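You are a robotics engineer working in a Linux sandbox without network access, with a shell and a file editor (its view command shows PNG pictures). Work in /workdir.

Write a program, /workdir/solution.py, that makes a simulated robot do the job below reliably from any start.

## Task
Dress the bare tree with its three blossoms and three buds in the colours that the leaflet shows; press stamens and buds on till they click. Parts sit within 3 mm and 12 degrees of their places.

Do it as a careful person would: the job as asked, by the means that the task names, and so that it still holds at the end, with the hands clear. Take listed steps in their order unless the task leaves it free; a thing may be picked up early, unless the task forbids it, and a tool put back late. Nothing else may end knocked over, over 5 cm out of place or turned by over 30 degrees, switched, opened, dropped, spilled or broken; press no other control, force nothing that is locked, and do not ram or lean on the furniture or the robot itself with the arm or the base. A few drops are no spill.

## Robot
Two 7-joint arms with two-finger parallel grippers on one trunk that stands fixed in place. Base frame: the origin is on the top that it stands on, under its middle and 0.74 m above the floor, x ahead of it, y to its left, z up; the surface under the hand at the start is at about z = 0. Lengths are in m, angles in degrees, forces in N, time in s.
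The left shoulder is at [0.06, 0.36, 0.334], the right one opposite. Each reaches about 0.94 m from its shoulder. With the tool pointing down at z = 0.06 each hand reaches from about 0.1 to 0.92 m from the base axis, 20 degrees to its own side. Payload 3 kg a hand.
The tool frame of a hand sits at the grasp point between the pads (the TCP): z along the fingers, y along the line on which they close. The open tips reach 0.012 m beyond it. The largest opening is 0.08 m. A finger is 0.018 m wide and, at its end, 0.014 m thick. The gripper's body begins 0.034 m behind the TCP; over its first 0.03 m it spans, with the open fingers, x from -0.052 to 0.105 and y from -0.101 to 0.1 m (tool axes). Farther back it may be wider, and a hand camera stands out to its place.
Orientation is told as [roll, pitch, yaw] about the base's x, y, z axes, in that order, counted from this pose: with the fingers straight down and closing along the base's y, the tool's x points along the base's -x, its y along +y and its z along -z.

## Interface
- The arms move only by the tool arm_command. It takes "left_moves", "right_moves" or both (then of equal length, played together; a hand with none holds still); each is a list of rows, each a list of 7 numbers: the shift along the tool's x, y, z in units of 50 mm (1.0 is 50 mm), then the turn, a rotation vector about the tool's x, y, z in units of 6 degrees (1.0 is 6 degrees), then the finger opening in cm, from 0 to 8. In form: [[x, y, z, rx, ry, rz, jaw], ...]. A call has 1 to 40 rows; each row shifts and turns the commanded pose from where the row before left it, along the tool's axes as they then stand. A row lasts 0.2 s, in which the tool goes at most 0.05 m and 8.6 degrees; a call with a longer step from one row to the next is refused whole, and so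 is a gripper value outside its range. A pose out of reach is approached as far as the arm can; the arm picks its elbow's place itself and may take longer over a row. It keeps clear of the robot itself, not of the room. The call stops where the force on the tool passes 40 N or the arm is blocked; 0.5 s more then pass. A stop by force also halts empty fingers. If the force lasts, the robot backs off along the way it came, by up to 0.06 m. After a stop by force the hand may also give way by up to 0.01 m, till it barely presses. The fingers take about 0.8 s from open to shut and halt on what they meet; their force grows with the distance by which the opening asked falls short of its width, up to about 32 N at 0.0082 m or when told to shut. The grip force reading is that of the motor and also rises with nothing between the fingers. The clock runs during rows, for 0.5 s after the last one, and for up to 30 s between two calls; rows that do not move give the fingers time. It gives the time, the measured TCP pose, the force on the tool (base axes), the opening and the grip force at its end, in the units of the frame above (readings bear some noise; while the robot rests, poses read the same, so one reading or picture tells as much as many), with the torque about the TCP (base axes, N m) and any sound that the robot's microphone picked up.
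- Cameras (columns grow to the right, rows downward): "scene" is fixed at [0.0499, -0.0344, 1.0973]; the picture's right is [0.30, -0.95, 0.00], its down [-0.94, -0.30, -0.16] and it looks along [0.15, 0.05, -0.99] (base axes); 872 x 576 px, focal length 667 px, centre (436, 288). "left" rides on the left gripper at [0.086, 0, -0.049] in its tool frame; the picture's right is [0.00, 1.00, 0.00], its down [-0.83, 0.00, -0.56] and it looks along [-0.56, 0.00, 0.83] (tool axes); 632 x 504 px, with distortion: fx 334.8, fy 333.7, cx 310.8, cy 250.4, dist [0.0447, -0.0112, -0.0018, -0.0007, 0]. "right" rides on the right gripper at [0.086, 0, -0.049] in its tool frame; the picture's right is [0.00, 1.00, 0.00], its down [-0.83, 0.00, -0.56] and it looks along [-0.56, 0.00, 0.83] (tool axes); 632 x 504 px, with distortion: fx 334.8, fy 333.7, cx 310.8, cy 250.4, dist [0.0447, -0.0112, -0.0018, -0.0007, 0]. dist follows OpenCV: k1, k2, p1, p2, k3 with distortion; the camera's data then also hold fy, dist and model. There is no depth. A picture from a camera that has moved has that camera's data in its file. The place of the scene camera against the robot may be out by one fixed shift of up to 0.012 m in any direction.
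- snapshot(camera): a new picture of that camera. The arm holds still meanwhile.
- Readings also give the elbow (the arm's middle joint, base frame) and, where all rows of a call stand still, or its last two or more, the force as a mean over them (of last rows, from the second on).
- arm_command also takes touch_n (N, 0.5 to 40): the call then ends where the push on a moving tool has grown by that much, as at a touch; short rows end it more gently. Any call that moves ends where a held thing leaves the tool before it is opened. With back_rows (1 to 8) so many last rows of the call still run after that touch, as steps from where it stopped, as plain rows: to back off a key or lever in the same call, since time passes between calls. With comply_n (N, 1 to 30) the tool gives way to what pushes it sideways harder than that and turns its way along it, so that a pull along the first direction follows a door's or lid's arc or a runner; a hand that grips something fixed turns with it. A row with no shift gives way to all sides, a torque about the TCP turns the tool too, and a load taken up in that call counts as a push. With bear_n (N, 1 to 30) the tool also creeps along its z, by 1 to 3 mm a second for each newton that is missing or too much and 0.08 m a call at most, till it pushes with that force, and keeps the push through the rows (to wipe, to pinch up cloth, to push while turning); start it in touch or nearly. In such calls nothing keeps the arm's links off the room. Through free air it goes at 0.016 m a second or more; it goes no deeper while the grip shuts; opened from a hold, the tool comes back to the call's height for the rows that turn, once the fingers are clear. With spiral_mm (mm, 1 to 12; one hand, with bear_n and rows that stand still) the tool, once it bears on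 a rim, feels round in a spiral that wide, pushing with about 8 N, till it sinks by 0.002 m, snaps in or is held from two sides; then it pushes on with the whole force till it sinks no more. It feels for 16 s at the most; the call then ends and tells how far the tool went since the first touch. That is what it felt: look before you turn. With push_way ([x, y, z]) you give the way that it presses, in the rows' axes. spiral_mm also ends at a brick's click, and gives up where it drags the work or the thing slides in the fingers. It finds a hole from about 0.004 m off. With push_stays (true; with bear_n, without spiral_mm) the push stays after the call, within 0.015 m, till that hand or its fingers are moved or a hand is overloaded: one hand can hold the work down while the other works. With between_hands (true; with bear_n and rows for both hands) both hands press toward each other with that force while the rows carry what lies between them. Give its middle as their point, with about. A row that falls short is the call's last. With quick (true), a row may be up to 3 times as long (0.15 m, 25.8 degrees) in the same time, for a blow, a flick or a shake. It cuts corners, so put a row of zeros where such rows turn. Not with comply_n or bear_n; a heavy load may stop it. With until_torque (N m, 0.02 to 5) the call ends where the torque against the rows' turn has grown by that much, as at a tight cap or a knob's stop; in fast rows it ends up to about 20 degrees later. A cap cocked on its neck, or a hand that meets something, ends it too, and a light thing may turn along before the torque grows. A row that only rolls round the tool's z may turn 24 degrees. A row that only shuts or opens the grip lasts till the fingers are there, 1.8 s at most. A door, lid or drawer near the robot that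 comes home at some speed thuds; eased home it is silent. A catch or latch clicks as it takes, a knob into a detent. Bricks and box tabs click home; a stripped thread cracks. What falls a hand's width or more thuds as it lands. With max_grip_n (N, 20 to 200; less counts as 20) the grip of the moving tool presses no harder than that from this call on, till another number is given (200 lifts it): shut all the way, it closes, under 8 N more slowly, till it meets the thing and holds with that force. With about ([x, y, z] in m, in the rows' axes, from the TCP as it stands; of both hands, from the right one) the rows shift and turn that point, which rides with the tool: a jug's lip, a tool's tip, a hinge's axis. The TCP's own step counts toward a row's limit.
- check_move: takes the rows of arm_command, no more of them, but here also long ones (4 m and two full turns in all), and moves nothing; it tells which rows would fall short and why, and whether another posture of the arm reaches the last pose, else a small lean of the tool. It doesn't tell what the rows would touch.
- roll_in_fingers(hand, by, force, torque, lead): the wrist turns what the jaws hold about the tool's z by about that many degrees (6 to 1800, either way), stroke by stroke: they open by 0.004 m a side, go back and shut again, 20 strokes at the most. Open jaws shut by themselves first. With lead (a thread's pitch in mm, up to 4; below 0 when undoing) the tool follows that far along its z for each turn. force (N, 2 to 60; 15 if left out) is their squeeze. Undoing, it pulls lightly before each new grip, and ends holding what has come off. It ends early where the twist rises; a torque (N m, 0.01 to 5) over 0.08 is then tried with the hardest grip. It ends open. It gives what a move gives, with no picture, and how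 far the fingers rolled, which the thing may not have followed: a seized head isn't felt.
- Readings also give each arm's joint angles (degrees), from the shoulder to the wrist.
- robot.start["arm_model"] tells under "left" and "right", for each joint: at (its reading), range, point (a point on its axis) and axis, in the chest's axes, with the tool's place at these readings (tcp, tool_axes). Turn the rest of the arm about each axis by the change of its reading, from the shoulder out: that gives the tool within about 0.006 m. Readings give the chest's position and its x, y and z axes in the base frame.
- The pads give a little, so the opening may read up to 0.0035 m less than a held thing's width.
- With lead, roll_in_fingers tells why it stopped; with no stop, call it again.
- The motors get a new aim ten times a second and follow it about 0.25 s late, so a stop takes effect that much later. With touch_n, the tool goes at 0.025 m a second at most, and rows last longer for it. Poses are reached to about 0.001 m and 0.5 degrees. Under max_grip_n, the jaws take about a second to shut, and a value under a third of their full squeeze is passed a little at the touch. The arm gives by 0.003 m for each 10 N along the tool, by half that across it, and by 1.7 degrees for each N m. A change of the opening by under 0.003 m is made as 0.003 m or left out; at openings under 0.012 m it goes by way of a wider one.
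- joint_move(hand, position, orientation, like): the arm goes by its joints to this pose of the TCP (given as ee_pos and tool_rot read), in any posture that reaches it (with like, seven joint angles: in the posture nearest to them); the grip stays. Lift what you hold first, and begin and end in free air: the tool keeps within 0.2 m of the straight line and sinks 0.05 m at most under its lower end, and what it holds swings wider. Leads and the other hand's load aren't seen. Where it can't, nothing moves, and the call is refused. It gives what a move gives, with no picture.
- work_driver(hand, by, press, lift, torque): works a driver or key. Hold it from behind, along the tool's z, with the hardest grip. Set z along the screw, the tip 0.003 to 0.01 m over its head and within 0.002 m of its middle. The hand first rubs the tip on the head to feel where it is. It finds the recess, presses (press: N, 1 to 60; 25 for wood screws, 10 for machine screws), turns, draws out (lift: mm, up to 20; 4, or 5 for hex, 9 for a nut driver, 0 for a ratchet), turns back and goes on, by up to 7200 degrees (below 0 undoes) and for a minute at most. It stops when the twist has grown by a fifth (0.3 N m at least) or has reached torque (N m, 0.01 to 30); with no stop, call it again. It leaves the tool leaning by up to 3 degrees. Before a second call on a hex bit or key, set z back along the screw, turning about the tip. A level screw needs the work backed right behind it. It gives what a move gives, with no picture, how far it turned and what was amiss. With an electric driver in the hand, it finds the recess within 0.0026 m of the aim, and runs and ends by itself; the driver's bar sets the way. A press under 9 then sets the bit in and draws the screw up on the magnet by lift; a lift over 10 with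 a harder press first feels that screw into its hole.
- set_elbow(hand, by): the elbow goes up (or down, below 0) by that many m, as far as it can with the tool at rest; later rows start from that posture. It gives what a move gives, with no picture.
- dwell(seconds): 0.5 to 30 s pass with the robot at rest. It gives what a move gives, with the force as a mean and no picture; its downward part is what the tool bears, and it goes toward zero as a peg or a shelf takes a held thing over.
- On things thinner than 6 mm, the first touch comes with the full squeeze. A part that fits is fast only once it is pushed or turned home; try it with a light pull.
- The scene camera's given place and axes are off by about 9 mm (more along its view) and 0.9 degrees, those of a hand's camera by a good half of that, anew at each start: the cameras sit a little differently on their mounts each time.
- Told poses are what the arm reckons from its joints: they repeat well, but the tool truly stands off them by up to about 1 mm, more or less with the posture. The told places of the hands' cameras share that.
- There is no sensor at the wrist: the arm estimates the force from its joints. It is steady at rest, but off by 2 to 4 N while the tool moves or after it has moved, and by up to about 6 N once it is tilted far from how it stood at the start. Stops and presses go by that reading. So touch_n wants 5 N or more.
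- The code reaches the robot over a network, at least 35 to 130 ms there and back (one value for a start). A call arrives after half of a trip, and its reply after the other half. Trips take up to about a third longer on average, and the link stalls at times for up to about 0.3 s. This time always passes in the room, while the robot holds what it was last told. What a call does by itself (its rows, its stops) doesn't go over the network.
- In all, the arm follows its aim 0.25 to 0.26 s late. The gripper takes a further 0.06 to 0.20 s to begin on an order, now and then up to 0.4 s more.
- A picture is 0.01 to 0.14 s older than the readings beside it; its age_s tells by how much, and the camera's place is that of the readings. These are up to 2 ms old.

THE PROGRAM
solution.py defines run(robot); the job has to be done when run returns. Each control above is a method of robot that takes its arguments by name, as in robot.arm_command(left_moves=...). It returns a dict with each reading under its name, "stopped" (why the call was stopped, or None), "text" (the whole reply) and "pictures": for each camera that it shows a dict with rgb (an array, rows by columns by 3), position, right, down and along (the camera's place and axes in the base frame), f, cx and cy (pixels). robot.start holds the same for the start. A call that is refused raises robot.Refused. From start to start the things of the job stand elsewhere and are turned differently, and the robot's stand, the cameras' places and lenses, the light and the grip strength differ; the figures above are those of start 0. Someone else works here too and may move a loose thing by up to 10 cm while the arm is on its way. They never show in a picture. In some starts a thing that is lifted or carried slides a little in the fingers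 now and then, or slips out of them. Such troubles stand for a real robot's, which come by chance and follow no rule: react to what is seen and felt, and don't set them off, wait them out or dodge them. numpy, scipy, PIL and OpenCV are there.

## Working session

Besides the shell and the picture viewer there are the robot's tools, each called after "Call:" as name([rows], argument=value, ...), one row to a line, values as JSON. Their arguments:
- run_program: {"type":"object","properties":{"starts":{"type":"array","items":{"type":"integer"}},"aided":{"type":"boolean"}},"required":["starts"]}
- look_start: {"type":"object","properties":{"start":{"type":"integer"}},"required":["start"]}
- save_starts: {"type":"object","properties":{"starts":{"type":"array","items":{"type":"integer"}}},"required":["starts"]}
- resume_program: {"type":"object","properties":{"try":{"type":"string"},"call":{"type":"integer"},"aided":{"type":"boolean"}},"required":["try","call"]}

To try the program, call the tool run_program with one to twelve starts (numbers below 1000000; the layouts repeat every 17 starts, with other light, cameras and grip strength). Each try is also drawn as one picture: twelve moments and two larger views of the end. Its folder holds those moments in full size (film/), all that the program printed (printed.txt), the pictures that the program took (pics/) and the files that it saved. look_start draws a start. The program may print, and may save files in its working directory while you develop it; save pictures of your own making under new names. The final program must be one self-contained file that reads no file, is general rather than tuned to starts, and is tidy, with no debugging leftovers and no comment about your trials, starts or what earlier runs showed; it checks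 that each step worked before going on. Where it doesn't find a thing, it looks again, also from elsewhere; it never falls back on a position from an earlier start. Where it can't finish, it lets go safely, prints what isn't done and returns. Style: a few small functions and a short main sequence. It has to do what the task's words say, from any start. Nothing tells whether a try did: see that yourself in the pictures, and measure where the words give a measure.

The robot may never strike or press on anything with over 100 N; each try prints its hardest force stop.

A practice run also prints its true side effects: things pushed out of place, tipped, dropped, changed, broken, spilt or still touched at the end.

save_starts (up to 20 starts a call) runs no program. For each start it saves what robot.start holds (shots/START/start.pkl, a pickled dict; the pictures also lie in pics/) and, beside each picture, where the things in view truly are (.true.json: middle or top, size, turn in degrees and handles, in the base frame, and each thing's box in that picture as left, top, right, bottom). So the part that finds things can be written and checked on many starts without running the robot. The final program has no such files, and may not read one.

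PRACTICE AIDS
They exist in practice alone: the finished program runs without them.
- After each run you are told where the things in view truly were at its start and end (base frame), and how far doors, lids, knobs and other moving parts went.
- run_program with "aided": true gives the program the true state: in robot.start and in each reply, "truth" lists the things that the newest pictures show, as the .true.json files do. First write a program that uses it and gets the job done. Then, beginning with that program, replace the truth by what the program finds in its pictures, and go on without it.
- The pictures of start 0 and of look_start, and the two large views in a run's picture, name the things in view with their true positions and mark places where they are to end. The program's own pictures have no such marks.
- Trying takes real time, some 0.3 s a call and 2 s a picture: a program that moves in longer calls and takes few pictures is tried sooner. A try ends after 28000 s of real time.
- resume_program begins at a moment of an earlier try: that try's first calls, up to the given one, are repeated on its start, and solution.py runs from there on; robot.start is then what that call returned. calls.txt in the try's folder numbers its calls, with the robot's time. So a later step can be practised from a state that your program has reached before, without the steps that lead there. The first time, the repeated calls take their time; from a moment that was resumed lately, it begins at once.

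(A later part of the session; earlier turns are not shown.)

```bash
cd /workdir; ls; wc -l src/*.py main.py; cat main.py; cat src/g_grip.py
```

```text
aim_test.py
bal.py
base.py
bf.py
cal.py
drop.py
dropw.py
ed.py
exp1.py
exp2.py
exp3.py
exp4.py
exp5.py
exp6.py
exp7.py
exp8.py
exp9.py
flip.py
flip2.py
fn.sh
geo.py
grip_map.py
jm.py
jspeed.py
lg.sh
lib.py
main.py
mk.sh
mont.py
old6.py
ph0.py
ph1.py
ph2.py
ph3.py
pics
plan_test.py
runs
sheet.py
sheetp.py
shots
show.py
sm.py
solution.py
src
start0
su.py
t.py
t2.py
tmp
why.py
yawt.py
  327 src/a_base.py
  191 src/b_fit.py
   59 src/c_scene.py
  224 src/d_parts.py
   88 src/dev.py
  270 src/e_world.py
  170 src/f_look.py
  276 src/g_grip.py
  146 src/h_mount.py
  157 main.py
 1908 total
# ---------------------------------------------------------------- the job

ATTEMPTS = 14
PASSES = 3


def rise(world, level=0.27):
    """Both hands go straight up, clear of everything on the table."""
    for arm in world.arms:
        if arm.pose.p[2] < level - 0.01:
            arm.aim = arm.pose
            arm.glide(Pose(np.r_[arm.pose.p[:2], level], arm.pose.R), 0.02)


def set_up(world):
    """Find the tree, the leaflet and the parts; gives the jobs."""
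    world.pot = world.board = world.panel = None
    rise(world, 0.4)
    shots = survey(world)
    find_tree(world, shots)
    close = [picture for arm in world.arms[::-1] for picture in study_tree(world, arm)]
    world.board, support = fit_board(developed(shots), world.board)
    world.panel = find_panel(developed(shots) + close, world.pot)
    if support < 0.4 or not world.panel:
        raise Trouble('the board or the leaflet is not to be seen')
    list_loose(world, developed(shots))
    world.upset = False
    return read_leaflet(world)


def take_stock(world):
    """Find everything afresh after an upset."""
    rise(world)
    shots = survey(world)
    find_tree(world, shots)
    for arm in world.arms:
        if visit(world, arm, Pose(world.pot.p + 0.2 * UP, attitude(heading(world.pot.p - arm.chain.shoulder) / 2))):
            pot = track(arm.look(), world.pot, world.marks)
            world.pot = level_pose(*pot.p, heading(pot.R[:, 0]))
            break
    world.panel = find_panel(developed(shots), world.pot) or world.panel
    list_loose(world, developed(shots))
    world.upset = False


def awkwardness(world, part):
    """Least for the part that was handled last or else has most room around it, unless taking it has failed."""
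    snags = 0.1 * sum(length(part.middle - snag) < 0.02 for snag in world.snags)
    if world.focus is not None:
        return snags + length(part.middle - world.focus)
    return snags - min(solid.distance(part.middle) for solid in world.obstacles(world.arms[0], but=part))


def locate(world, job):
    """A measured loose part for the job, or None; looks closely and searches afresh as needed."""
    surveys = world.surveys + 2
    for _ in range(12):
        doubtful = [part for part in world.loose if not part.sure and part.kind.family == job.kind.family]
        part = min(filter(job.fits, world.loose), key=lambda part: awkwardness(world, part), default=None)
        if part and part.sure:
            return part
        if part:
            world.focus = part.middle
            inspect(world, part)
        elif world.surveys < surveys:
            list_loose(world, developed(survey(world)))
        elif doubtful:
            inspect(world, doubtful[0])
    return None


def advance(world, job):
    """Take the job's part once, and put it on its peg or else where it is better to take.

    Tells whether there is no more to do for now, as the part is on its peg or cannot be found.
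    """
    finishers = {arm: [heading(tool.R[:, 1]) - 90 for tool, _ in ways_to_peg(world, arm, job)[:16]] for arm in world.arms}
    for arm in world.arms:
        if arm.holding:
            put_down(world, arm, finishers)
    if fell_on_peg(world, job):
        world.done.append(job)
        return True
    part = locate(world, job)
    if not part:
        return True
    world.snags.append(part.middle)
    grip = best_grip(world, part, finishers)
    if not grip:
        shove(world, part)
        raise Trouble(f'no hand can take the {part}')
    take(world, part, grip)
    world.snags.pop()
    if grip.regrips == 0:
        mount(world, grip.arm, job)
        world.done.append(job)
    return job in world.done


def attempt(world, step, *arguments):
    """What the step gives, or None after trouble."""
    try:
        return step(world, *arguments)
    except Trouble as trouble:
        print(f'Trying again: {trouble}.')
        world.upset |= isinstance(trouble, Upset)
        return None


def dress(world, job):
    """Work at one job till it is done or the attempts are used up."""
    world.focus = None
    for arm in world.arms:
        arm.dead_ends.clear()
    for _ in range(ATTEMPTS):
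        note_losses(world)
        if attempt(world, *([take_stock] if world.upset else [advance, job])):
            return


def retire(world, arm):
    """Put down what the hand still holds and take it away; tells that this is done."""
    note_losses(world)
    if arm.holding:
        put_down(world, arm, dict.fromkeys(world.arms, [0]))
    park(world, arm)
    return True


def give_up(world, arm):
    """Lower the hand till it touches, let go there and rise."""
    start = arm.aim = arm.pose
    if arm.holding:
        arm.glide(Pose(start.p * [1, 1, 0], start.R), 0.005, touch_n=6)
        let_go(arm, start)
    rise(world, 0.35)


def clear_hands(world):
    for arm in world.arms:
        if not any(attempt(world, retire, arm) for _ in range(4)):
            attempt(world, give_up, arm)


def run(robot):
    state = dict(robot.start)
    world = World([Arm(robot, name, state) for name in ('left', 'right')])
    jobs = next(filter(None, (attempt(world, set_up) for _ in SHIFTS)), None)
    if not jobs:
        print('Not done: the tree, its board or the leaflet could not be made out, so no part was moved.')
        return
    for k, job in PASSES * list(enumerate(jobs)):
        if job not in world.done and all(under in world.done for under in jobs[:k] if under.peg == job.peg):
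            dress(world, job)
    clear_hands(world)
    left = [str(job) for job in jobs if job not in world.done]
    print(f'Not done: {", ".join(left)}.' if left else 'The tree is dressed.')
# ---------------------------------------------------------------- taking parts and putting them down

PITCHES = np.array([-28, -14, 0, 13, 26, 39, 52])
STEEP_PITCHES = np.r_[PITCHES, 65, 78]


@dataclass
class Grip:
    """A way to take a part, and how often that part will have to be put down before it goes on its peg."""
    arm: Arm
    tool: Pose
    joints: np.ndarray
    jaw: float
    widths: tuple
    load: Part
    regrips: int
    cost: float


def approach(tools):
    """Where the hand waits before it goes down to these poses."""
    return tools.shifted(0.05 * unit(UP - tools.axis))


def sunk(world, tools, hand):
    """How far the hand's lowest point would lie under the table, the board or the gravel."""
    places = tools.outer(hand[:, :3])
    return np.max(world.level(places, 0.003) + hand[:, 3] - places[..., 2], -1)


def release_pitches(kind):
    return STEEP_PITCHES if kind.family == 'ring' else PITCHES


def tilts(kind, axis):
    """The tilt of a held part with this axis in the tool's frame, for each pitch at which it may be let go."""
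    return angle(np.einsum('kij,...j->...ki', attitude(0, release_pitches(kind)), axis), UP)


def grip_height(part):
    """Where along its axis the pads are to meet the part."""
    if part.kind.family == 'ring' and part.tilt > 135:
        return part.kind.height - 0.005
    return part.kind.hold if part.tilt < 15 else part.kind.side_hold


def attitudes(world, neat, scatter):
    """Yaw, pitch, roll and slide along the pads for the grips to try, on a grid or scattered about it."""
    pitches, slides = (PITCHES, [0]) if neat else (np.r_[-41, STEEP_PITCHES], span(0.012, 0.004))
    options = table(range(0, 360, 10), pitches, span(16, 8), slides)
    return (options + scatter * world.chance.uniform(-1, 1, options.shape) * [5, 7, 4, 0.002]).T


def grips(world, arm, part, peg_yaws, neat, limit):
    """This arm's ways to take the part, as far as they may cost less than the limit.

    A neat grip goes squarely across the part; any other serves only to get it out of a tight place.
    """
    kind, lying = part.kind, part.kind.family != 'ring' and 45 < part.tilt < 135
    yaw, pitch, roll, slide = attitudes(world, neat, not neat or limit > 300)
    yaw += heading(part.pose.axis)
    R = attitude(yaw, pitch, roll)
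    skew = abs(angle(R[..., 1], part.pose.axis) - 90)
    axes = unit(part.pose.axis @ R * np.where(skew[:, None] < 55, [1, 0, 1], 1))
    lean, any_way = tilts(kind, axes).min(-1), lying and not neat
    height = kind.height / 2 if any_way else grip_height(part)
    widths = 2 * kind.radius, np.hypot(2 * kind.profile[0][0], kind.height) if any_way else 2 * kind.radius
    jaw, contact = widths[1] + (0.014 if neat else 0.008), part.pose.at(height * UP)
    final = (len(peg_yaws) > 0) & neat & (part.tilt < 5) & (pitch == 0) & (roll == 0)
    twist = world.mistwist(kind, heading(part.pose.R[:, 0]) + np.subtract.outer(peg_yaws, yaw)).min(0, initial=36)
    regrips = np.where(final, 0, 1 + ((lean > kind.steady) | any_way))
    cost = (100 * regrips + 60 * (not neat) + 0.3 * abs(pitch) + 2 * abs(roll) + 3000 * abs(slide) + np.minimum(skew, 90 - skew)
            + 0.5 * np.minimum(lean, 60) + 50 * length(contact - arm.chain.shoulder) + world.chance.uniform(0, 8, len(R))
            + 3 * final * twist)
    overhang = np.where(skew < 20, 0.008, (skew > 70) * (abs(pitch) < 20) * (kind.profile[-1][0] - 0.002))
    on_pads = abs(slide) < 0.005 + lying * overhang
    chosen = np.flatnonzero(((skew < 25) | any_way) & on_pads & (cost < limit))
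    tools = Pose(contact + slide[:, None] * attitude(yaw)[..., 0], R)[chosen]
    lift = sunk(world, tools, np.vstack([hand_spheres(jaw), hand_spheres(widths[0])])) + 0.0015
    tools = tools.shifted(np.maximum(lift, 0)[:, None] * UP)
    bite = bite_of(tools, part, contact)
    chosen, tools, bite = chosen[bite > 0], tools[bite > 0], bite[bite > 0]
    room, joints = reachable(world, arm, [approach(tools), tools], jaw, but=part)
    cost = cost[chosen] + 10000 * np.maximum(0.012 - room, 0) + 40000 * np.maximum(0.005 - bite, 0)
    for k in np.flatnonzero(room > 0):
        axis, tool = axes[chosen[k]], tools[k]
        free = tool.inverse @ part.pose
        held = Pose(tool.inner(contact) * [1, 0, 1] - height * axis, turn_onto(free.axis, axis) @ free.R)
        yield Grip(arm, tool, joints[k], jaw, widths, replace(part, pose=held), regrips[chosen[k]], cost[k])


def bite_of(tools, part, contact):
    """How far the fingertips reach below the two places where the pads will meet the part."""
    closing = tools.R[..., 1]
    slip = np.multiply.outer(closing @ part.pose.axis, part.pose.axis)
    tips = tools.outer([[-0.009, 0, TIP], [0.009, 0, TIP]])[..., 2].min(-1)
    return contact[2] - tips - part.kind.radius * abs(slip[:, 2])


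def best_grip(world, part, finishers, limits=(60, 190, *range(300, 900, 30))):
    """The best way to take the part, or None; the search goes on till it is under a rising limit of cost.

    `finishers` tells for each arm at which yaws its hand gets to the part's peg.
    """
    best = None
    for limit in limits:
        for arm, neat in itertools.product(world.arms, (True, False)):
            for grip in grips(world, arm, part, finishers[arm], neat, limit):
                best = grip if not best or grip.cost < best.cost else best
        if best and best.cost < limit:
            break
    return best


def still_there(arm, part):
    """Look from just above; a ring whose hub faces away gets the benefit of the doubt."""
    picture = arm.look()
    if part.kind.family == 'ring' and angle(picture.camera.p - part.middle, part.pose.axis) > 50:
        return True
    pose, support = fit_part([picture], part.kind, Pose(part.middle, np.eye(3)), [part.pose], [0.002, 0.002, 0, 5, 5, 5])
    shift = replace(part, pose=pose).middle - part.middle
    return support > 0.3 and length(shift) < 0.005


def take(world, part, grip):
    """Grip the part and lift it."""
    arm, above = grip.arm, approach(grip.tool)
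    arm.set_jaw(grip.jaw)
    go(world, arm, above, grip.joints)
    part.sure = False
    if not still_there(arm, part):
        raise Trouble(f'the {part} has moved')
    arm.glide(grip.tool, 0.005, touch_n=8)
    reached = length(arm.pose.p - grip.tool.p) < 0.003
    if reached:
        arm.set_jaw(0)
    if not reached or not grip.widths[0] - 0.0055 < arm.width < grip.widths[1] + 0.003:
        arm.set_jaw(grip.jaw)
        arm.glide(above)
        raise Trouble(f'the fingers missed the {part}')
    world.loose.remove(part)
    world.focus = part.middle
    arm.load = replace(grip.load, pose=grip.load.pose.shifted(grip.tool.R.T @ (grip.tool.p - arm.pose.p) * [1, 0, 1]))
    if not arm.glide(above) or not arm.holding:
        raise Trouble(f'the {part} did not come up')


def escapes(world, part):
    """Level ways along which the part can slide to more room, best first, each as a direction and a distance."""
    bearing, far = table(heading(world.board.R[:, 0]) + np.arange(0, 360, 15), (0.04, 0.08, 0.13, 0.2)).T
    ways = turn(UP, bearing)[..., 0]
    paths = np.linspace(part.middle, part.middle + far[:, None] * ways, 20, axis=1)
    room = np.min([solid.distance(paths) for solid in world.obstacles(world.arms[0], but=part)], 0)
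    levels = world.level(paths)
    free = (room.min(1) > min(room[0, 0], 0.03) - 0.002) & (np.diff(levels) <= 0).all(1)
    merit = np.minimum(room[:, -1], 0.06) - 0.1 * far + world.chance.uniform(0, 0.005, len(far))
    return [(ways[k], far[k]) for k in np.argsort(-merit) if free[k]]


def strokes(world, arm, part, way, far):
    """The best straight stroke of this hand's shut fingers that slides the part that way, as poses and joints, or None."""
    behind = 0.02 - np.min((part.pose.outer(part.kind.body) - part.middle) @ way)
    yaw, pitch, aside = table(heading(way) + np.arange(0, 360, 30), STEEP_PITCHES[:-1], (-0.004, 0, 0.004)).T
    first = Pose(part.middle - behind * way + np.outer(aside, np.cross(UP, way)), attitude(yaw, pitch))
    legs = [first.shifted(share * (far + 0.008) * way) for share in np.linspace(0, 1, 6)]
    lift = np.max([sunk(world, tools, hand_spheres(0)) for tools in legs], 0).clip(-0.002) + 0.002
    legs = [tools.shifted(lift[:, None] * UP) for tools in legs]
    legs = [approach(legs[0]), *legs, approach(legs[-1])]
    room, joints = reachable(world, arm, legs, 0, but=part)
    k = np.argmax(np.where((room > 0) & (lift < 0.014), room - lift - 0.5 * abs(aside), -1))
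    return ([tools[k] for tools in legs], joints[k]) if room[k] > 0 and lift[k] < 0.014 else None


def shove(world, part):
    """Slide a part out of a place where no hand can take it."""
    for (way, far), arm in itertools.product(escapes(world, part), world.arms):
        if found := strokes(world, arm, part, way, far):
            (above, first, *_, last, _), joints = found
            arm.set_jaw(0)
            go(world, arm, above, joints)
            if arm.glide(first, 0.005, touch_n=6):
                arm.glide(last, 0.006, touch_n=6)
                part.pose = part.pose.shifted((arm.pose.p - first.p) * [1, 1, 0])
            arm.glide(approach(arm.aim))
            break
    part.sure, world.focus = False, part.middle


def free_spots(world, arm):
    """Level places on the board and the table with room around them, and how much of it."""
    places = table(span(0.2, 0.04) + 0.4, span(0.44, 0.04) + world.pot.p[1], [0])
    levels = world.level(places[:, None] + 0.04 * table([-1, 1], [-1, 1], [0]))
    places[:, 2] = levels[:, 0]
    room = np.min([solid.distance(places) for solid in world.obstacles(arm)], 0)
    good = (np.ptp(levels, axis=1) == 0) & (room > 0.055)
    return places[good], room[good]


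def landing(load, tool, level):
    """The part as it will rest once the fingers have opened at this pose."""
    part, kind = replace(load, pose=tool @ load.pose), load.kind
    if part.tilt <= kind.steady or kind.family == 'ring':
        return replace(part, pose=level_pose(*part.pose.p[:2], level, heading(part.pose.R[:, 0])))
    return replace(part, pose=standing(kind, np.r_[part.middle[:2], level + kind.radius], unit(part.pose.axis * [1, 1, 0])))


def ways_down(world, arm):
    """Poses at which the hand can let go of its load, best first, with their joints and the level under them."""
    kind, (spots, space) = arm.load.kind, free_spots(world, arm)
    lean, pitches = tilts(kind, arm.load.pose.axis), release_pitches(kind)
    stands = lean.min() <= kind.steady or kind.family == 'ring'
    pitch = pitches[np.argmin(abs(lean - (0 if stands else 90)) + 0.05 * abs(pitches))]
    spot, yaw = table(range(len(spots)), range(0, 360, 30)).T
    spots, space = spots[spot.astype(int)], space[spot.astype(int)]
    tools = Pose(spots, attitude(yaw, pitch))
    lift = sunk(world, tools, hand_spheres(arm.width, arm.load)) + 0.001
    tools = tools.shifted(lift[:, None] * UP)
    room, joints = reachable(world, arm, [approach(tools), tools], arm.width + 0.012, arm.load)
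    cost = (200 * length(spots - arm.pose.p) + 0.1 * length(joints - arm.joints) + 3000 * (0.03 - room)
            + 600 * np.maximum(0.11 - space, 0) + 600 * np.maximum(length(spots - arm.chain.shoulder) - 0.7, 0)
            + world.chance.uniform(0, 10, len(yaw)))
    good = (room > 0.004) & (lift < np.min(lift, where=room > 0.004, initial=1) + 0.001)
    return [(tools[k], joints[k], spots[k, 2]) for k in np.argsort(cost) if good[k]]


def best_way_down(world, arm, finishers):
    """The way down after which the part is best placed for the next grip."""
    tried = []
    for tool, joints, level in ways_down(world, arm):
        part = landing(arm.load, tool, level)
        alike = [other for *_, other in tried if length(other.middle - part.middle) < 0.07
                 and angle(other.pose.axis, part.pose.axis) < 40]
        if not alike:
            wanted = 50 if part.tilt < 45 else 165
            grip = best_grip(world, part, finishers, [wanted + 30])
            tried.append((grip.cost if grip else np.inf, tool, joints, part))
            if tried[-1][0] < wanted or len(tried) > 24:
                break
    if not tried:
        raise Trouble('there is no room to put a part down')
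    return min(tried, key=lambda way: way[0])[1:]


def let_go(arm, away):
    arm.load = None
    arm.set_jaw(arm.width + 0.012)
    arm.glide(away)


def put_down(world, arm, finishers):
    """Put the held part on a free spot, upright if the grip allows it."""
    tool, joints, part = best_way_down(world, arm, finishers)
    go(world, arm, approach(tool), joints)
    arm.glide(tool.shifted(0.006 * UP), 0.005, touch_n=6)
    if not arm.holding or arm.pose.p[2] > tool.p[2] + 0.012:
        arm.glide(approach(tool))
        raise Trouble(f'the {part} did not get down to its spot')
    arm.glide(tool.shifted(-0.0015 * UP), 0.0015, touch_n=5)
    let_go(arm, approach(tool))
    world.loose.append(replace(part, sure=False))
    world.focus = part.middle


def note_loss(world, arm, part):
    """What a hand has lost is taken to lie somewhere under it."""
    world.focus = np.r_[arm.pose.p[:2], world.level(arm.pose.p) + 0.009]
    world.loose.append(replace(part, pose=standing(part.kind, world.focus), sure=False))
    arm.load = None


def note_losses(world):
    for arm in world.arms:
        if arm.load and not arm.holding:
            note_loss(world, arm, arm.load)
```

```bash
cd /workdir; diff -r tmp/src_027/src src 2>/dev/null | head -400; ls tmp/src_027; diff tmp/src_027/main.py main.py; cat mk.sh; cat why.py
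```

```text
a_base.py
b_fit.py
c_scene.py
d_parts.py
dev.py
e_world.py
f_look.py
g_grip.py
h_mount.py
main.py
80a81,83
>     if fell_on_peg(world, job):
>         world.done.append(job)
>         return True
87c90
<         part.sure = False
---
>         shove(world, part)
#!/bin/bash
# mk.sh final | mk.sh dev [run/world/N] [extra.py]
cat src/[a-z]_*.py main.py > solution.py
if [ "$1" != final ]; then
  cat src/dev.py >> solution.py; echo "_dev_setup()" >> solution.py
  [ -n "$2" ] && echo "RESUME = '/workdir/runs/$2.pkl'" >> solution.py
  [ -n "$3" ] && cat $3 >> solution.py
fi
python -c "import ast;ast.parse(open('solution.py').read())" && wc -l solution.py
from lib import *
import time
w=run_world('runs/028_start337',480); w.loose=w.loose[:5]; base=list(w.loose); fin={a:[0] for a in w.arms}
P=w.pot.p
for kind,mid,ax in ((BUD,[0.5094,-0.016,0.0117],[0,-1,-0.07]),(BUD,[0.5094,0.1,0.0117],[0,-1,-0.07]),(STAMEN,[0.508,0.1,0.007],[0,1,0]),
    (STAMEN,P+[-0.073,0,-0.030],[0,1,0]),(BUD,P+[0.076,0.02,-0.026],[0,1,0]),(LARGE,P+[-0.094,0.0,-0.028],UP),(SMALL,P+[0.086,0.0,-0.029],UP),
    (STAMEN,P+[0.0,0.05,0.007],[0,1,0]),(BUD,P+[-0.04,0.05,0.01],[1,1,0]),(BUD,P+[0.04,0.1,0.01],[1,0,0]),(LARGE,P+[0.03,0.01,0.009],UP),(STAMEN,P+[0.0,-0.11,0.007],[1,0,0])):
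    part=Part(kind,'pink',standing(kind,np.array(mid),unit(ax)),True); w.loose=base+[part]; t=time.time()
    g=best_grip(w,part,fin); line=f'{kind.name} {np.round(mid-P,3)} grip {g and round(g.cost)} {time.time()-t:.0f}s'; t=time.time()
    E=escapes(w,part)
    for i,((way,far),arm) in enumerate(itertools.product(E,w.arms)):
        if f:=strokes(w,arm,part,way,far): line+=f' shove#{i//2}/{len(E)} {arm.name} {heading(way):.0f} {far} z {f[0][1].p[2]:.3f} tilt {angle(f[0][1].axis,-UP):.0f}'; break
    else: line+=f' no shove of {len(E)}'
    print(line,f'{time.time()-t:.0f}s',flush=True)
```

```bash
cd /workdir; cat src/a_base.py src/b_fit.py
```

```text
"""Dress the blossom tree as its leaflet shows.

The hand cameras survey the table, read the leaflet and are calibrated on the pot's gravel.
Each part is then stood upright on a free spot if need be, gripped from above, measured in
the fingers and put on its peg; stamens and buds are pressed till they click.
Lengths are in metres and angles in degrees.
"""
import functools
import itertools
from dataclasses import dataclass, replace

import cv2
import numpy as np
from scipy.optimize import least_squares
from scipy.sparse.csgraph import dijkstra
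from scipy.spatial.transform import Rotation

UP = np.array([0.0, 0.0, 1.0])
TOOL_DOWN = np.diag([-1.0, 1.0, -1.0])
CAMERA_AT = np.array([0.086, 0.0, -0.049])
CAMERA_LOOKS = np.array([-0.5625, 0.0, 0.8268])
TIP = 0.012


class Trouble(Exception):
    """A step did not work out; the caller looks again and tries anew."""


class Upset(Trouble):
    """The tree or something else that stands in the way is not where it was."""


# ---------------------------------------------------------------- geometry

def unit(v):
    v = np.asarray(v, float)
    return v / np.linalg.norm(v, axis=-1, keepdims=True)


def length(v):
    return np.linalg.norm(v, axis=-1)


def angle(a, b):
    return np.degrees(np.arccos(np.clip(np.sum(unit(a) * unit(b), -1), -1, 1)))


def heading(v):
    return np.degrees(np.arctan2(v[..., 1], v[..., 0]))


def wrap(degrees, period=360):
    return (degrees + period / 2) % period - period / 2


def turn(axis, degrees):
    return Rotation.from_rotvec(np.multiply.outer(np.radians(degrees), axis)).as_matrix()


def attitude(yaw, pitch=0.0, roll=0.0):
    """Tool axes; a positive pitch raises the camera's side of the hand."""
    angles = np.stack(np.broadcast_arrays(roll, pitch, yaw), -1)
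    return Rotation.from_euler('xyz', angles, degrees=True).as_matrix() @ TOOL_DOWN


def turn_onto(old, new):
    """The shortest turn from one direction to another."""
    return turn(unit(np.cross(old, new) + [1e-9, 0, 0]), angle(old, new))


def frame_along(axis):
    return turn_onto(UP, axis)


def grid(*values):
    return np.stack(np.meshgrid(*values, indexing='ij'), -1).astype(float)


def table(*values):
    return grid(*values).reshape(-1, len(values))


def span(half, step):
    return step * np.arange(-round(half / step), round(half / step) + 1)


@dataclass
class Pose:
    """A place and its axes (as columns), or a stack of them."""
    p: np.ndarray
    R: np.ndarray

    def __getitem__(self, index):
        return Pose(self.p[index], self.R[index])

    def outer(self, points):
        return np.asarray(points) @ np.swapaxes(self.R, -1, -2) + self.p[..., None, :]

    def moved(self, change):
        """Shifted by change[:3] and turned by the rotation vector change[3:], in its own axes."""
        return Pose(self.at(change[:3]), self.R @ Rotation.from_rotvec(change[3:6]).as_matrix())

    def at(self, point):
        return self.p + self.R @ np.asarray(point, float)

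    def inner(self, points):
        return (points - self.p) @ self.R

    def __matmul__(self, other):
        return Pose(self.p + (self.R @ other.p[..., None])[..., 0], self.R @ other.R)

    @property
    def inverse(self):
        back = np.swapaxes(self.R, -1, -2)
        return Pose(-(back @ self.p[..., None])[..., 0], back)

    @property
    def axis(self):
        return self.R[..., 2]

    def shifted(self, by):
        return Pose(self.p + by, self.R)

    def backed(self, distance):
        return self.shifted(-distance * self.axis)


def stack(poses):
    return Pose(np.array([a.p for a in poses]), np.array([a.R for a in poses]))


def aimed_at(target, distance, R):
    """The tool pose with these axes whose camera sees the target from that far."""
    return Pose(target - np.asarray(distance)[..., None] * (R @ CAMERA_LOOKS) - R @ CAMERA_AT, R)


class Picture:
    """One picture with its camera; `mount` corrects the told place and axes of that camera."""

    def __init__(self, data, mount=np.zeros(6), gains=1):
        self.rgb = cv2.GaussianBlur(np.asarray(data['rgb'], np.float32), (0, 0), 0.6) * gains
        self.focus = np.array([data['f'], data.get('fy', data['f'])])
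        self.middle = np.array([data['cx'], data['cy']])
        self.dist = np.array(data.get('dist', np.zeros(5)), float)
        axes = np.column_stack([data['right'], data['down'], data['along']])
        self.told = Pose(np.array(data['position']), Rotation.from_matrix(axes).as_matrix())
        self.camera = self.told.moved(mount)

    def project(self, points):
        q = self.camera.inner(np.asarray(points))
        x, y = np.moveaxis(np.clip(q[..., :2] / np.maximum(q[..., 2:], 1e-3), -1.6, 1.6), -1, 0)
        r, (k1, k2, p1, p2, k3) = x * x + y * y, self.dist
        gain = 1 + r * (k1 + r * (k2 + r * k3))
        bent = [x * gain + 2 * p1 * x * y + p2 * (r + 2 * x * x), y * gain + p1 * (r + 2 * y * y) + 2 * p2 * x * y]
        return np.stack(bent, -1) * self.focus + self.middle

    def bearings(self, pixels):
        """Rays through the pixels, in the camera's axes."""
        flat = (np.asarray(pixels, float).reshape(-1, 1, 2) - self.middle) / self.focus
        flat = cv2.undistortPoints(flat, np.eye(3), self.dist)[:, 0]
        return np.c_[flat, np.ones(len(flat))]

    def meet(self, bearings, height):
        rays = bearings @ self.camera.R.T
        return self.camera.p + rays * ((height - self.camera.p[2]) / np.minimum(rays[:, 2:], -1e-3))

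    def on_level(self, pixels, height):
        return self.meet(self.bearings(pixels), height)

    def shows(self, pixels, margin=2):
        return np.all((pixels > margin) & (pixels < np.array(self.rgb.shape[1::-1]) - 1 - margin), -1)

    def sample(self, points):
        """The colours at a two-dimensional array of places."""
        return lookup(self.rgb, self.project(points))


def lookup(image, pixels):
    return cv2.remap(image, pixels.astype(np.float32), None, cv2.INTER_LINEAR, borderMode=cv2.BORDER_REPLICATE)


# ---------------------------------------------------------------- arms

class Chain:
    """The joints of one arm, from the robot's own model; all methods take stacks."""

    def __init__(self, start, name):
        model = start['arm_model'][name]
        chest = Pose(np.array(start['chest position']), np.array(start['chest axes']).T)
        self.rest = np.array(model['at'])
        self.low, self.high = np.array(model['range']).T
        self.middle = (self.low + self.high) / 2
        self.points = chest.outer(model['point'])
        self.axes = unit(model['axis']) @ chest.R.T
        self.tool = Pose(chest.at(model['tcp']), chest.R @ np.array(model['tool_axes']).T)
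        self.shoulder = self.points[0]
        self.sense = np.sign(self.axes[0, 2])

    def forward(self, joints):
        """Joint places, joint axes and tool poses."""
        R, shift, points, axes = np.tile(np.eye(3), (len(joints), 1, 1)), np.zeros((len(joints), 3)), [], []
        for point, axis, change in zip(self.points, self.axes, (joints - self.rest).T):
            points.append(R @ point + shift)
            axes.append(R @ axis)
            R = R @ turn(axis, change)
            shift = points[-1] - R @ point
        return np.stack(points, 1), np.stack(axes, 1), Pose(R @ self.tool.p + shift, R @ self.tool.R)

    def guess(self, poses):
        bearing = heading(poses.backed(0.2).p - self.shoulder)
        twist = self.sense * (bearing - heading(poses.R[..., 1]) + 90)
        joints = np.tile([0.0, 5, 0, 135, 0, 45, 0], (len(bearing), 1))
        joints[:, 0], joints[:, 6] = self.sense * bearing, self.middle[6] + wrap(twist - self.middle[6])
        return joints

    def solve(self, poses, seed=None):
        """Joint angles with the elbow up and away from the limits, and whether they reach."""
        joints = self.guess(poses) if seed is None else np.array(np.broadcast_to(seed, (len(poses.p), 7)))
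        tidy = np.array([0, 0, 1.0, 0, 0.4, 0, 0]) * 1e-4
        for step in range(40):
            points, axes, tool = self.forward(joints)
            twist = Rotation.from_matrix(poses.R @ tool.R.transpose(0, 2, 1)).as_rotvec()
            miss = np.c_[poses.p - tool.p, 0.3 * twist]
            slope = np.concatenate([np.cross(axes, tool.p[:, None] - points), 0.3 * axes], 2)
            over = joints - np.clip(joints, self.low + 12, self.high - 12)
            limit, ease = 2e-3 * (over != 0), 1.0 if step < 30 else 0.01
            stiff = ease * (tidy + limit) + 1e-3
            pull = (slope @ miss[..., None])[..., 0] - ease * np.radians(tidy * joints + limit * over)
            normal = slope @ slope.transpose(0, 2, 1) + stiff[:, None] * np.eye(7)
            change = np.degrees(np.linalg.solve(normal, pull[..., None])[..., 0])
            change /= np.maximum(1, abs(change).max(1, keepdims=True) / 20)
            joints = np.clip(joints + change, self.low + 3, self.high - 3)
        return joints, length(miss) < 0.001


class Arm:
    """Commands for one hand. `state` is the newest reply, which both arms share."""

    def __init__(self, robot, name, state):
        self.robot, self.name, self.state = robot, name, state
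        self.chain = Chain(robot.start, name)
        self.side = np.sign(self.chain.shoulder[1])
        self.aim, self.jaw, self.load, self.clicked = self.pose, self.width, None, False
        self.mount, self.gains, self.dead_ends = np.zeros(6), 1, []
        self.parking = Pose(np.array([0.4, 0.4 * self.side, 0.62]), attitude(0))
        self.parked_joints = self.chain.solve(stack([self.parking]))[0]

    def read(self, key):
        return np.array(self.state[f'{self.name}_{key}'], float)

    @property
    def pose(self):
        return Pose(self.read('ee_pos'), attitude(*self.read('tool_rot')[::-1]))

    @property
    def joints(self):
        return self.read('joint angles')

    @property
    def width(self):
        return float(self.read('width'))

    @property
    def push(self):
        return self.read('ft_force')[2]

    @property
    def holding(self):
        return self.load is not None and self.jaw == 0 and self.width > 0.008

    def arrived(self, goal):
        now = self.pose
        return length(now.p - goal.p) < 0.004 and max(angle(now.R.T, goal.R.T)) < 3

    def note(self, reply, goal):
        self.state.update(reply)
        self.clicked |= any(word in str(reply.get('heard')) for word in ('snap', 'click'))
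        self.aim = goal if not reply['stopped'] and self.arrived(goal) else self.pose

    def command(self, rows, goal, **options):
        moves = [[*map(float, row), float(np.clip(self.jaw * 100, 0, 8))] for row in rows]
        try:
            reply = self.robot.arm_command(**{f'{self.name}_moves': moves}, **options)
        except self.robot.Refused as refusal:
            raise Trouble(f'the {self.name} arm refuses a move: {refusal}') from None
        self.note(reply, goal)

    def glide(self, goal, step=0.012, **options):
        """Move along a straight line; tells whether the tool got there."""
        start = self.aim
        twist = Rotation.from_matrix(start.R.T @ goal.R).as_rotvec(degrees=True)
        count = int(np.clip(np.ceil(max(length(goal.p - start.p) / step, length(twist) / 4)), 1, 40))
        rows = []
        for i in range(count):
            R = start.R @ Rotation.from_rotvec(twist * i / count, degrees=True).as_matrix()
            rows.append([*(R.T @ (goal.p - start.p) / count / 0.05), *(twist / count / 6)])
        self.command(rows, goal, **options)
        return not self.state['stopped'] and self.arrived(goal)

    def swing(self, goal, joints):
        """Move by the joints; tells whether the robot took the order."""
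        angles = Rotation.from_matrix(goal.R @ TOOL_DOWN).as_euler('xyz', degrees=True)
        try:
            reply = self.robot.joint_move(hand=self.name, position=goal.p.tolist(),
                                          orientation=angles.tolist(), like=joints.tolist())
        except self.robot.Refused:
            return False
        self.note(reply, goal)
        if self.load and not self.holding:
            raise Trouble(f'the {self.load} has slipped out of the fingers')
        if reply['stopped'] or not self.arrived(goal):
            raise Upset(f'the {self.name} arm stopped on its way')
        return True

    def set_jaw(self, width):
        self.jaw = width
        self.command([np.zeros(6)], self.aim)

    def snap(self):
        return self.robot.snapshot(camera=self.name)['pictures'][self.name]

    def develop(self, shot):
        return Picture(shot, self.mount, self.gains)

    def look(self):
        return self.develop(self.snap())

# ---------------------------------------------------------------- fitting shapes to pictures

def tints(rgb):
    """Red and blue against green, as logarithms that shade leaves nearly alone."""
    red, green, blue = np.moveaxis(np.log(rgb + 6), -1, 0)
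    return red - green, blue - green


def blueness(rgb):
    red, blue = tints(rgb)
    return blue - red


def greenness(rgb):
    return -np.maximum(*tints(rgb))


def turned_body(profile):
    """Points on a body of revolution about z, from (radius, height) pairs."""
    radius, height = np.repeat(profile, 48, 0).T
    around = np.tile(np.arange(48) * np.pi / 24, len(profile))
    return np.c_[radius * np.cos(around), radius * np.sin(around), height]


def corners(half):
    return table([-1, 1], [-1, 1], [-1, 1]) * half


def outline(picture, points):
    """Evenly spread places on the silhouette of a convex body, and their outward normals."""
    pixels = picture.project(points)
    hull = cv2.convexHull(pixels.astype(np.float32), returnPoints=False)[:, 0]
    chords = pixels[np.roll(hull, -1)] - pixels[hull] + 1e-9
    run = np.r_[0, np.cumsum(length(chords))]
    stops = np.linspace(0, run[-1], int(np.clip(run[-1] / 1.5, 12, 240)), endpoint=False)
    k = np.searchsorted(run, stops, 'right') - 1
    share = ((stops - run[k]) / length(chords[k]))[:, None]
    return points[hull[k]] * (1 - share) + points[np.roll(hull, -1)[k]] * share, unit(chords[k, ::-1] * [1, -1])


def edges(picture, score, pixels, normals, reach):
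    """How far along each normal the score falls most steeply, and by how much."""
    steps = span(reach + 2, 0.5)
    values = score(lookup(picture.rgb, pixels[:, None] + steps[:, None] * normals[:, None]))
    falls = values[:, :-6] - values[:, 6:]
    k, i = np.argmax(falls[:, 1:-1], 1) + 1, np.arange(len(pixels))
    before, fall, after = falls[i, k - 1], falls[i, k], falls[i, k + 1]
    fine = np.clip((before - after) / np.minimum(before - 2 * fall + after, -1e-6), -2, 2) / 4
    return steps[3:-3][k] + fine, np.where(picture.shows(pixels), fall, 0)


def fit_outline(pictures, bodies, score, contrast, start, spread, reaches=(8, 5, 3, 2, 1.5)):
    """Move a thing made of convex bodies till its silhouette lies on the score's edges.

    `spread` is the likely error of `start` along and about its own axes. Gives the pose and
    the share of the silhouette that found an edge.
    """
    change, prior = np.zeros(6), np.diag(1 / np.r_[spread[:3], np.radians(spread[3:])].clip(1e-7) ** 2)
    for reach in reaches:
        pose, slopes, gaps, seen = start.moved(change), [], [], []
        nudged = stack([start.moved(change + 1e-5 * step) for step in np.eye(6)])
        for picture, body in itertools.product(pictures, bodies):
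            points, normals = outline(picture, pose.outer(body))
            pixels = picture.project(points)
            gap, fall = edges(picture, score, pixels, normals, reach)
            motion = picture.project(nudged.outer(pose.inner(points))) - pixels
            slopes.append((np.sum(motion * normals, -1).T / 1e-5)[fall > contrast])
            gaps.append(gap[fall > contrast])
            seen.append(picture.shows(pixels).sum())
        slope, gap, step = np.concatenate(slopes), np.concatenate(gaps), np.zeros(6)
        for _ in range(4):
            weighted = 0.5 * slope.T / (1 + ((gap - slope @ step) / (0.3 * reach)) ** 2)
            step = np.linalg.solve(weighted @ slope + prior, weighted @ gap - prior @ change)
        change = change + step
    return start.moved(change), np.sum(abs(gap - slope @ step) < 0.8) / max(sum(seen), 20)


# ---------------------------------------------------------------- the tree

GRAVEL_HALF = np.array([0.057, 0.122, 0.0])
GRAVEL_LEVEL = 0.046


def level_pose(x, y, z, yaw=0.0):
    return Pose(np.array([x, y, z], float), turn(UP, yaw))


def in_plain_view(picture, pixels):
    """Which pixels lie in the picture and off the open fingers."""
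    return picture.shows(pixels) & ((pixels[..., 1] < 365) | (abs(pixels[..., 0] - picture.middle[0]) < 125))


def top_view(picture, places):
    """The colours on a grid of places, and which of them are in plain view."""
    pixels = picture.project(places)
    return lookup(picture.rgb, pixels), in_plain_view(picture, pixels)


def best_rectangle(evidence, places, half, yaws):
    """The level pose of the rectangle that has most evidence inside and least around it."""
    step = places[1, 0, 0] - places[0, 0, 0]
    offsets = grid(*[span(length(half) + 0.03, step)] * 2, [0])[:, :, 0]
    found = []
    for yaw in yaws:
        beyond = np.max(abs(offsets @ turn(UP, yaw))[..., :2] - half[:2], -1)
        inside, around = beyond < 0, (beyond > 0) & (beyond < 0.03)
        response = cv2.filter2D(evidence, -1, inside / inside.sum() - around / around.sum(),
                                borderType=cv2.BORDER_CONSTANT)
        found.append((response.max(), yaw, *places.reshape(-1, 3)[response.argmax()]))
    response, yaw, *place = max(found)
    return level_pose(*place, yaw), response


def find_pot(pictures):
    """The pose of the speckled gravel bed, or None."""
    places = grid(span(0.36, 0.002) + 0.35, span(0.55, 0.002), [GRAVEL_LEVEL])[:, :, 0]
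    speckled, seen = 0, 0.01
    for picture in pictures:
        colours, shown = top_view(picture, places)
        light = np.log(colours.sum(-1) + 20)
        grain = cv2.medianBlur(abs(light - cv2.blur(light, (5, 5))), 5)
        speckled, seen = speckled + (grain > 0.05) * shown, seen + shown
    pot, response = best_rectangle(speckled / seen, places, GRAVEL_HALF, range(-90, 90, 5))
    return pot if response > 0.3 else None


def fit_pot(pictures, pot):
    return fit_outline(pictures, [corners(GRAVEL_HALF)], lambda rgb: -blueness(rgb), 0.2, pot,
                       [0.02, 0.02, 0, 0, 0, 5], (24, 16, 10, 6, 3, 2))


def pebbles(picture, pot, margin=0.015):
    """Bearings and descriptors of marks on the gravel."""
    places = pot.outer(grid(*[span(half + margin, 0.0004) for half in GRAVEL_HALF[:2]], [0])[:, :, 0])
    colours, shown = top_view(picture, places)
    grey = np.clip(colours.mean(-1), 0, 255).astype(np.uint8)
    marks, descriptors = cv2.SIFT_create(contrastThreshold=0.03).detectAndCompute(grey, shown.astype(np.uint8))
    if len(marks) < 10:
        return np.zeros((0, 3)), np.zeros((0, 128), np.float32)
    return picture.bearings(picture.project(lookup(places, cv2.KeyPoint_convert(marks)[None])[0])), descriptors


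def landmarks(picture, pot):
    """The marks on the gravel with their places in the pot's frame."""
    rays, signs = pebbles(picture, pot, -0.003)
    return pot.inner(picture.meet(rays, pot.p[2])), signs


def pair_up(first, second):
    pairs = cv2.BFMatcher().knnMatch(first, second, k=2) if min(len(first), len(second)) > 1 else []
    return np.array([(a.queryIdx, a.trainIdx) for a, b in pairs if a.distance < 0.7 * b.distance], int).reshape(-1, 2).T


def calibrate(pictures, pot):
    """The camera's mount and the gravel's level that make all views of the gravel agree."""
    marks, links = [pebbles(picture, pot) for picture in pictures], []
    for (one, (rays, signs)), (two, (others, counter)) in itertools.combinations(zip(pictures, marks), 2):
        i, k = pair_up(signs, counter)
        if len(i) >= 15:
            flat = [1000 * picture.meet(b, pot.p[2])[:, :2] for picture, b in ((one, rays[i]), (two, others[k]))]
            agree = cv2.findHomography(*flat, cv2.RANSAC, 0.5)[1][:, 0] > 0
            links += [(one, rays[i][agree], two, others[k][agree])] if agree.sum() >= 12 else []
    if len(links) < 6:
        raise Trouble('the gravel is not seen well enough to calibrate a camera')

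    def gaps(x):
        for picture in pictures:
            picture.camera = picture.told.moved(x)
        return np.concatenate([one.meet(a, x[6]) - two.meet(b, x[6]) for one, a, two, b in links])[:, :2].ravel()

    best = least_squares(gaps, np.r_[np.zeros(6), pot.p[2]], loss='soft_l1', f_scale=0.0003, x_scale=0.001).x
    gaps(best)
    return best[:6], best[6]


def track(picture, pot, marks):
    """The pot's pose as this one picture shows it, from the landmarks on its gravel."""
    rays, signs = pebbles(picture, pot, 0.03)
    pairs = [(pair_up(signs, known), places) for places, known in marks]
    rays, places = np.concatenate([rays[i] for (i, _), _ in pairs]), np.concatenate([p[k] for (_, k), p in pairs])
    flat = [1000 * points[:, :2] for points in (places, picture.meet(rays, pot.p[2]))]
    agree = cv2.estimateAffinePartial2D(*flat, ransacReprojThreshold=1)[1][:, 0] > 0 if len(rays) > 30 else []
    if sum(agree) < 30:
        raise Upset('the gravel is not where it was')

    def gaps(x):
        seen = picture.camera.inner(pot.moved(x).outer(places[agree]))
        return np.r_[(seen / seen[:, 2:] - rays[agree])[:, :2].ravel(), x[2], 0.2 * x[3:5]]

    return pot.moved(least_squares(gaps, np.zeros(6), loss='soft_l1', f_scale=0.002, x_scale=0.001).x)
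```

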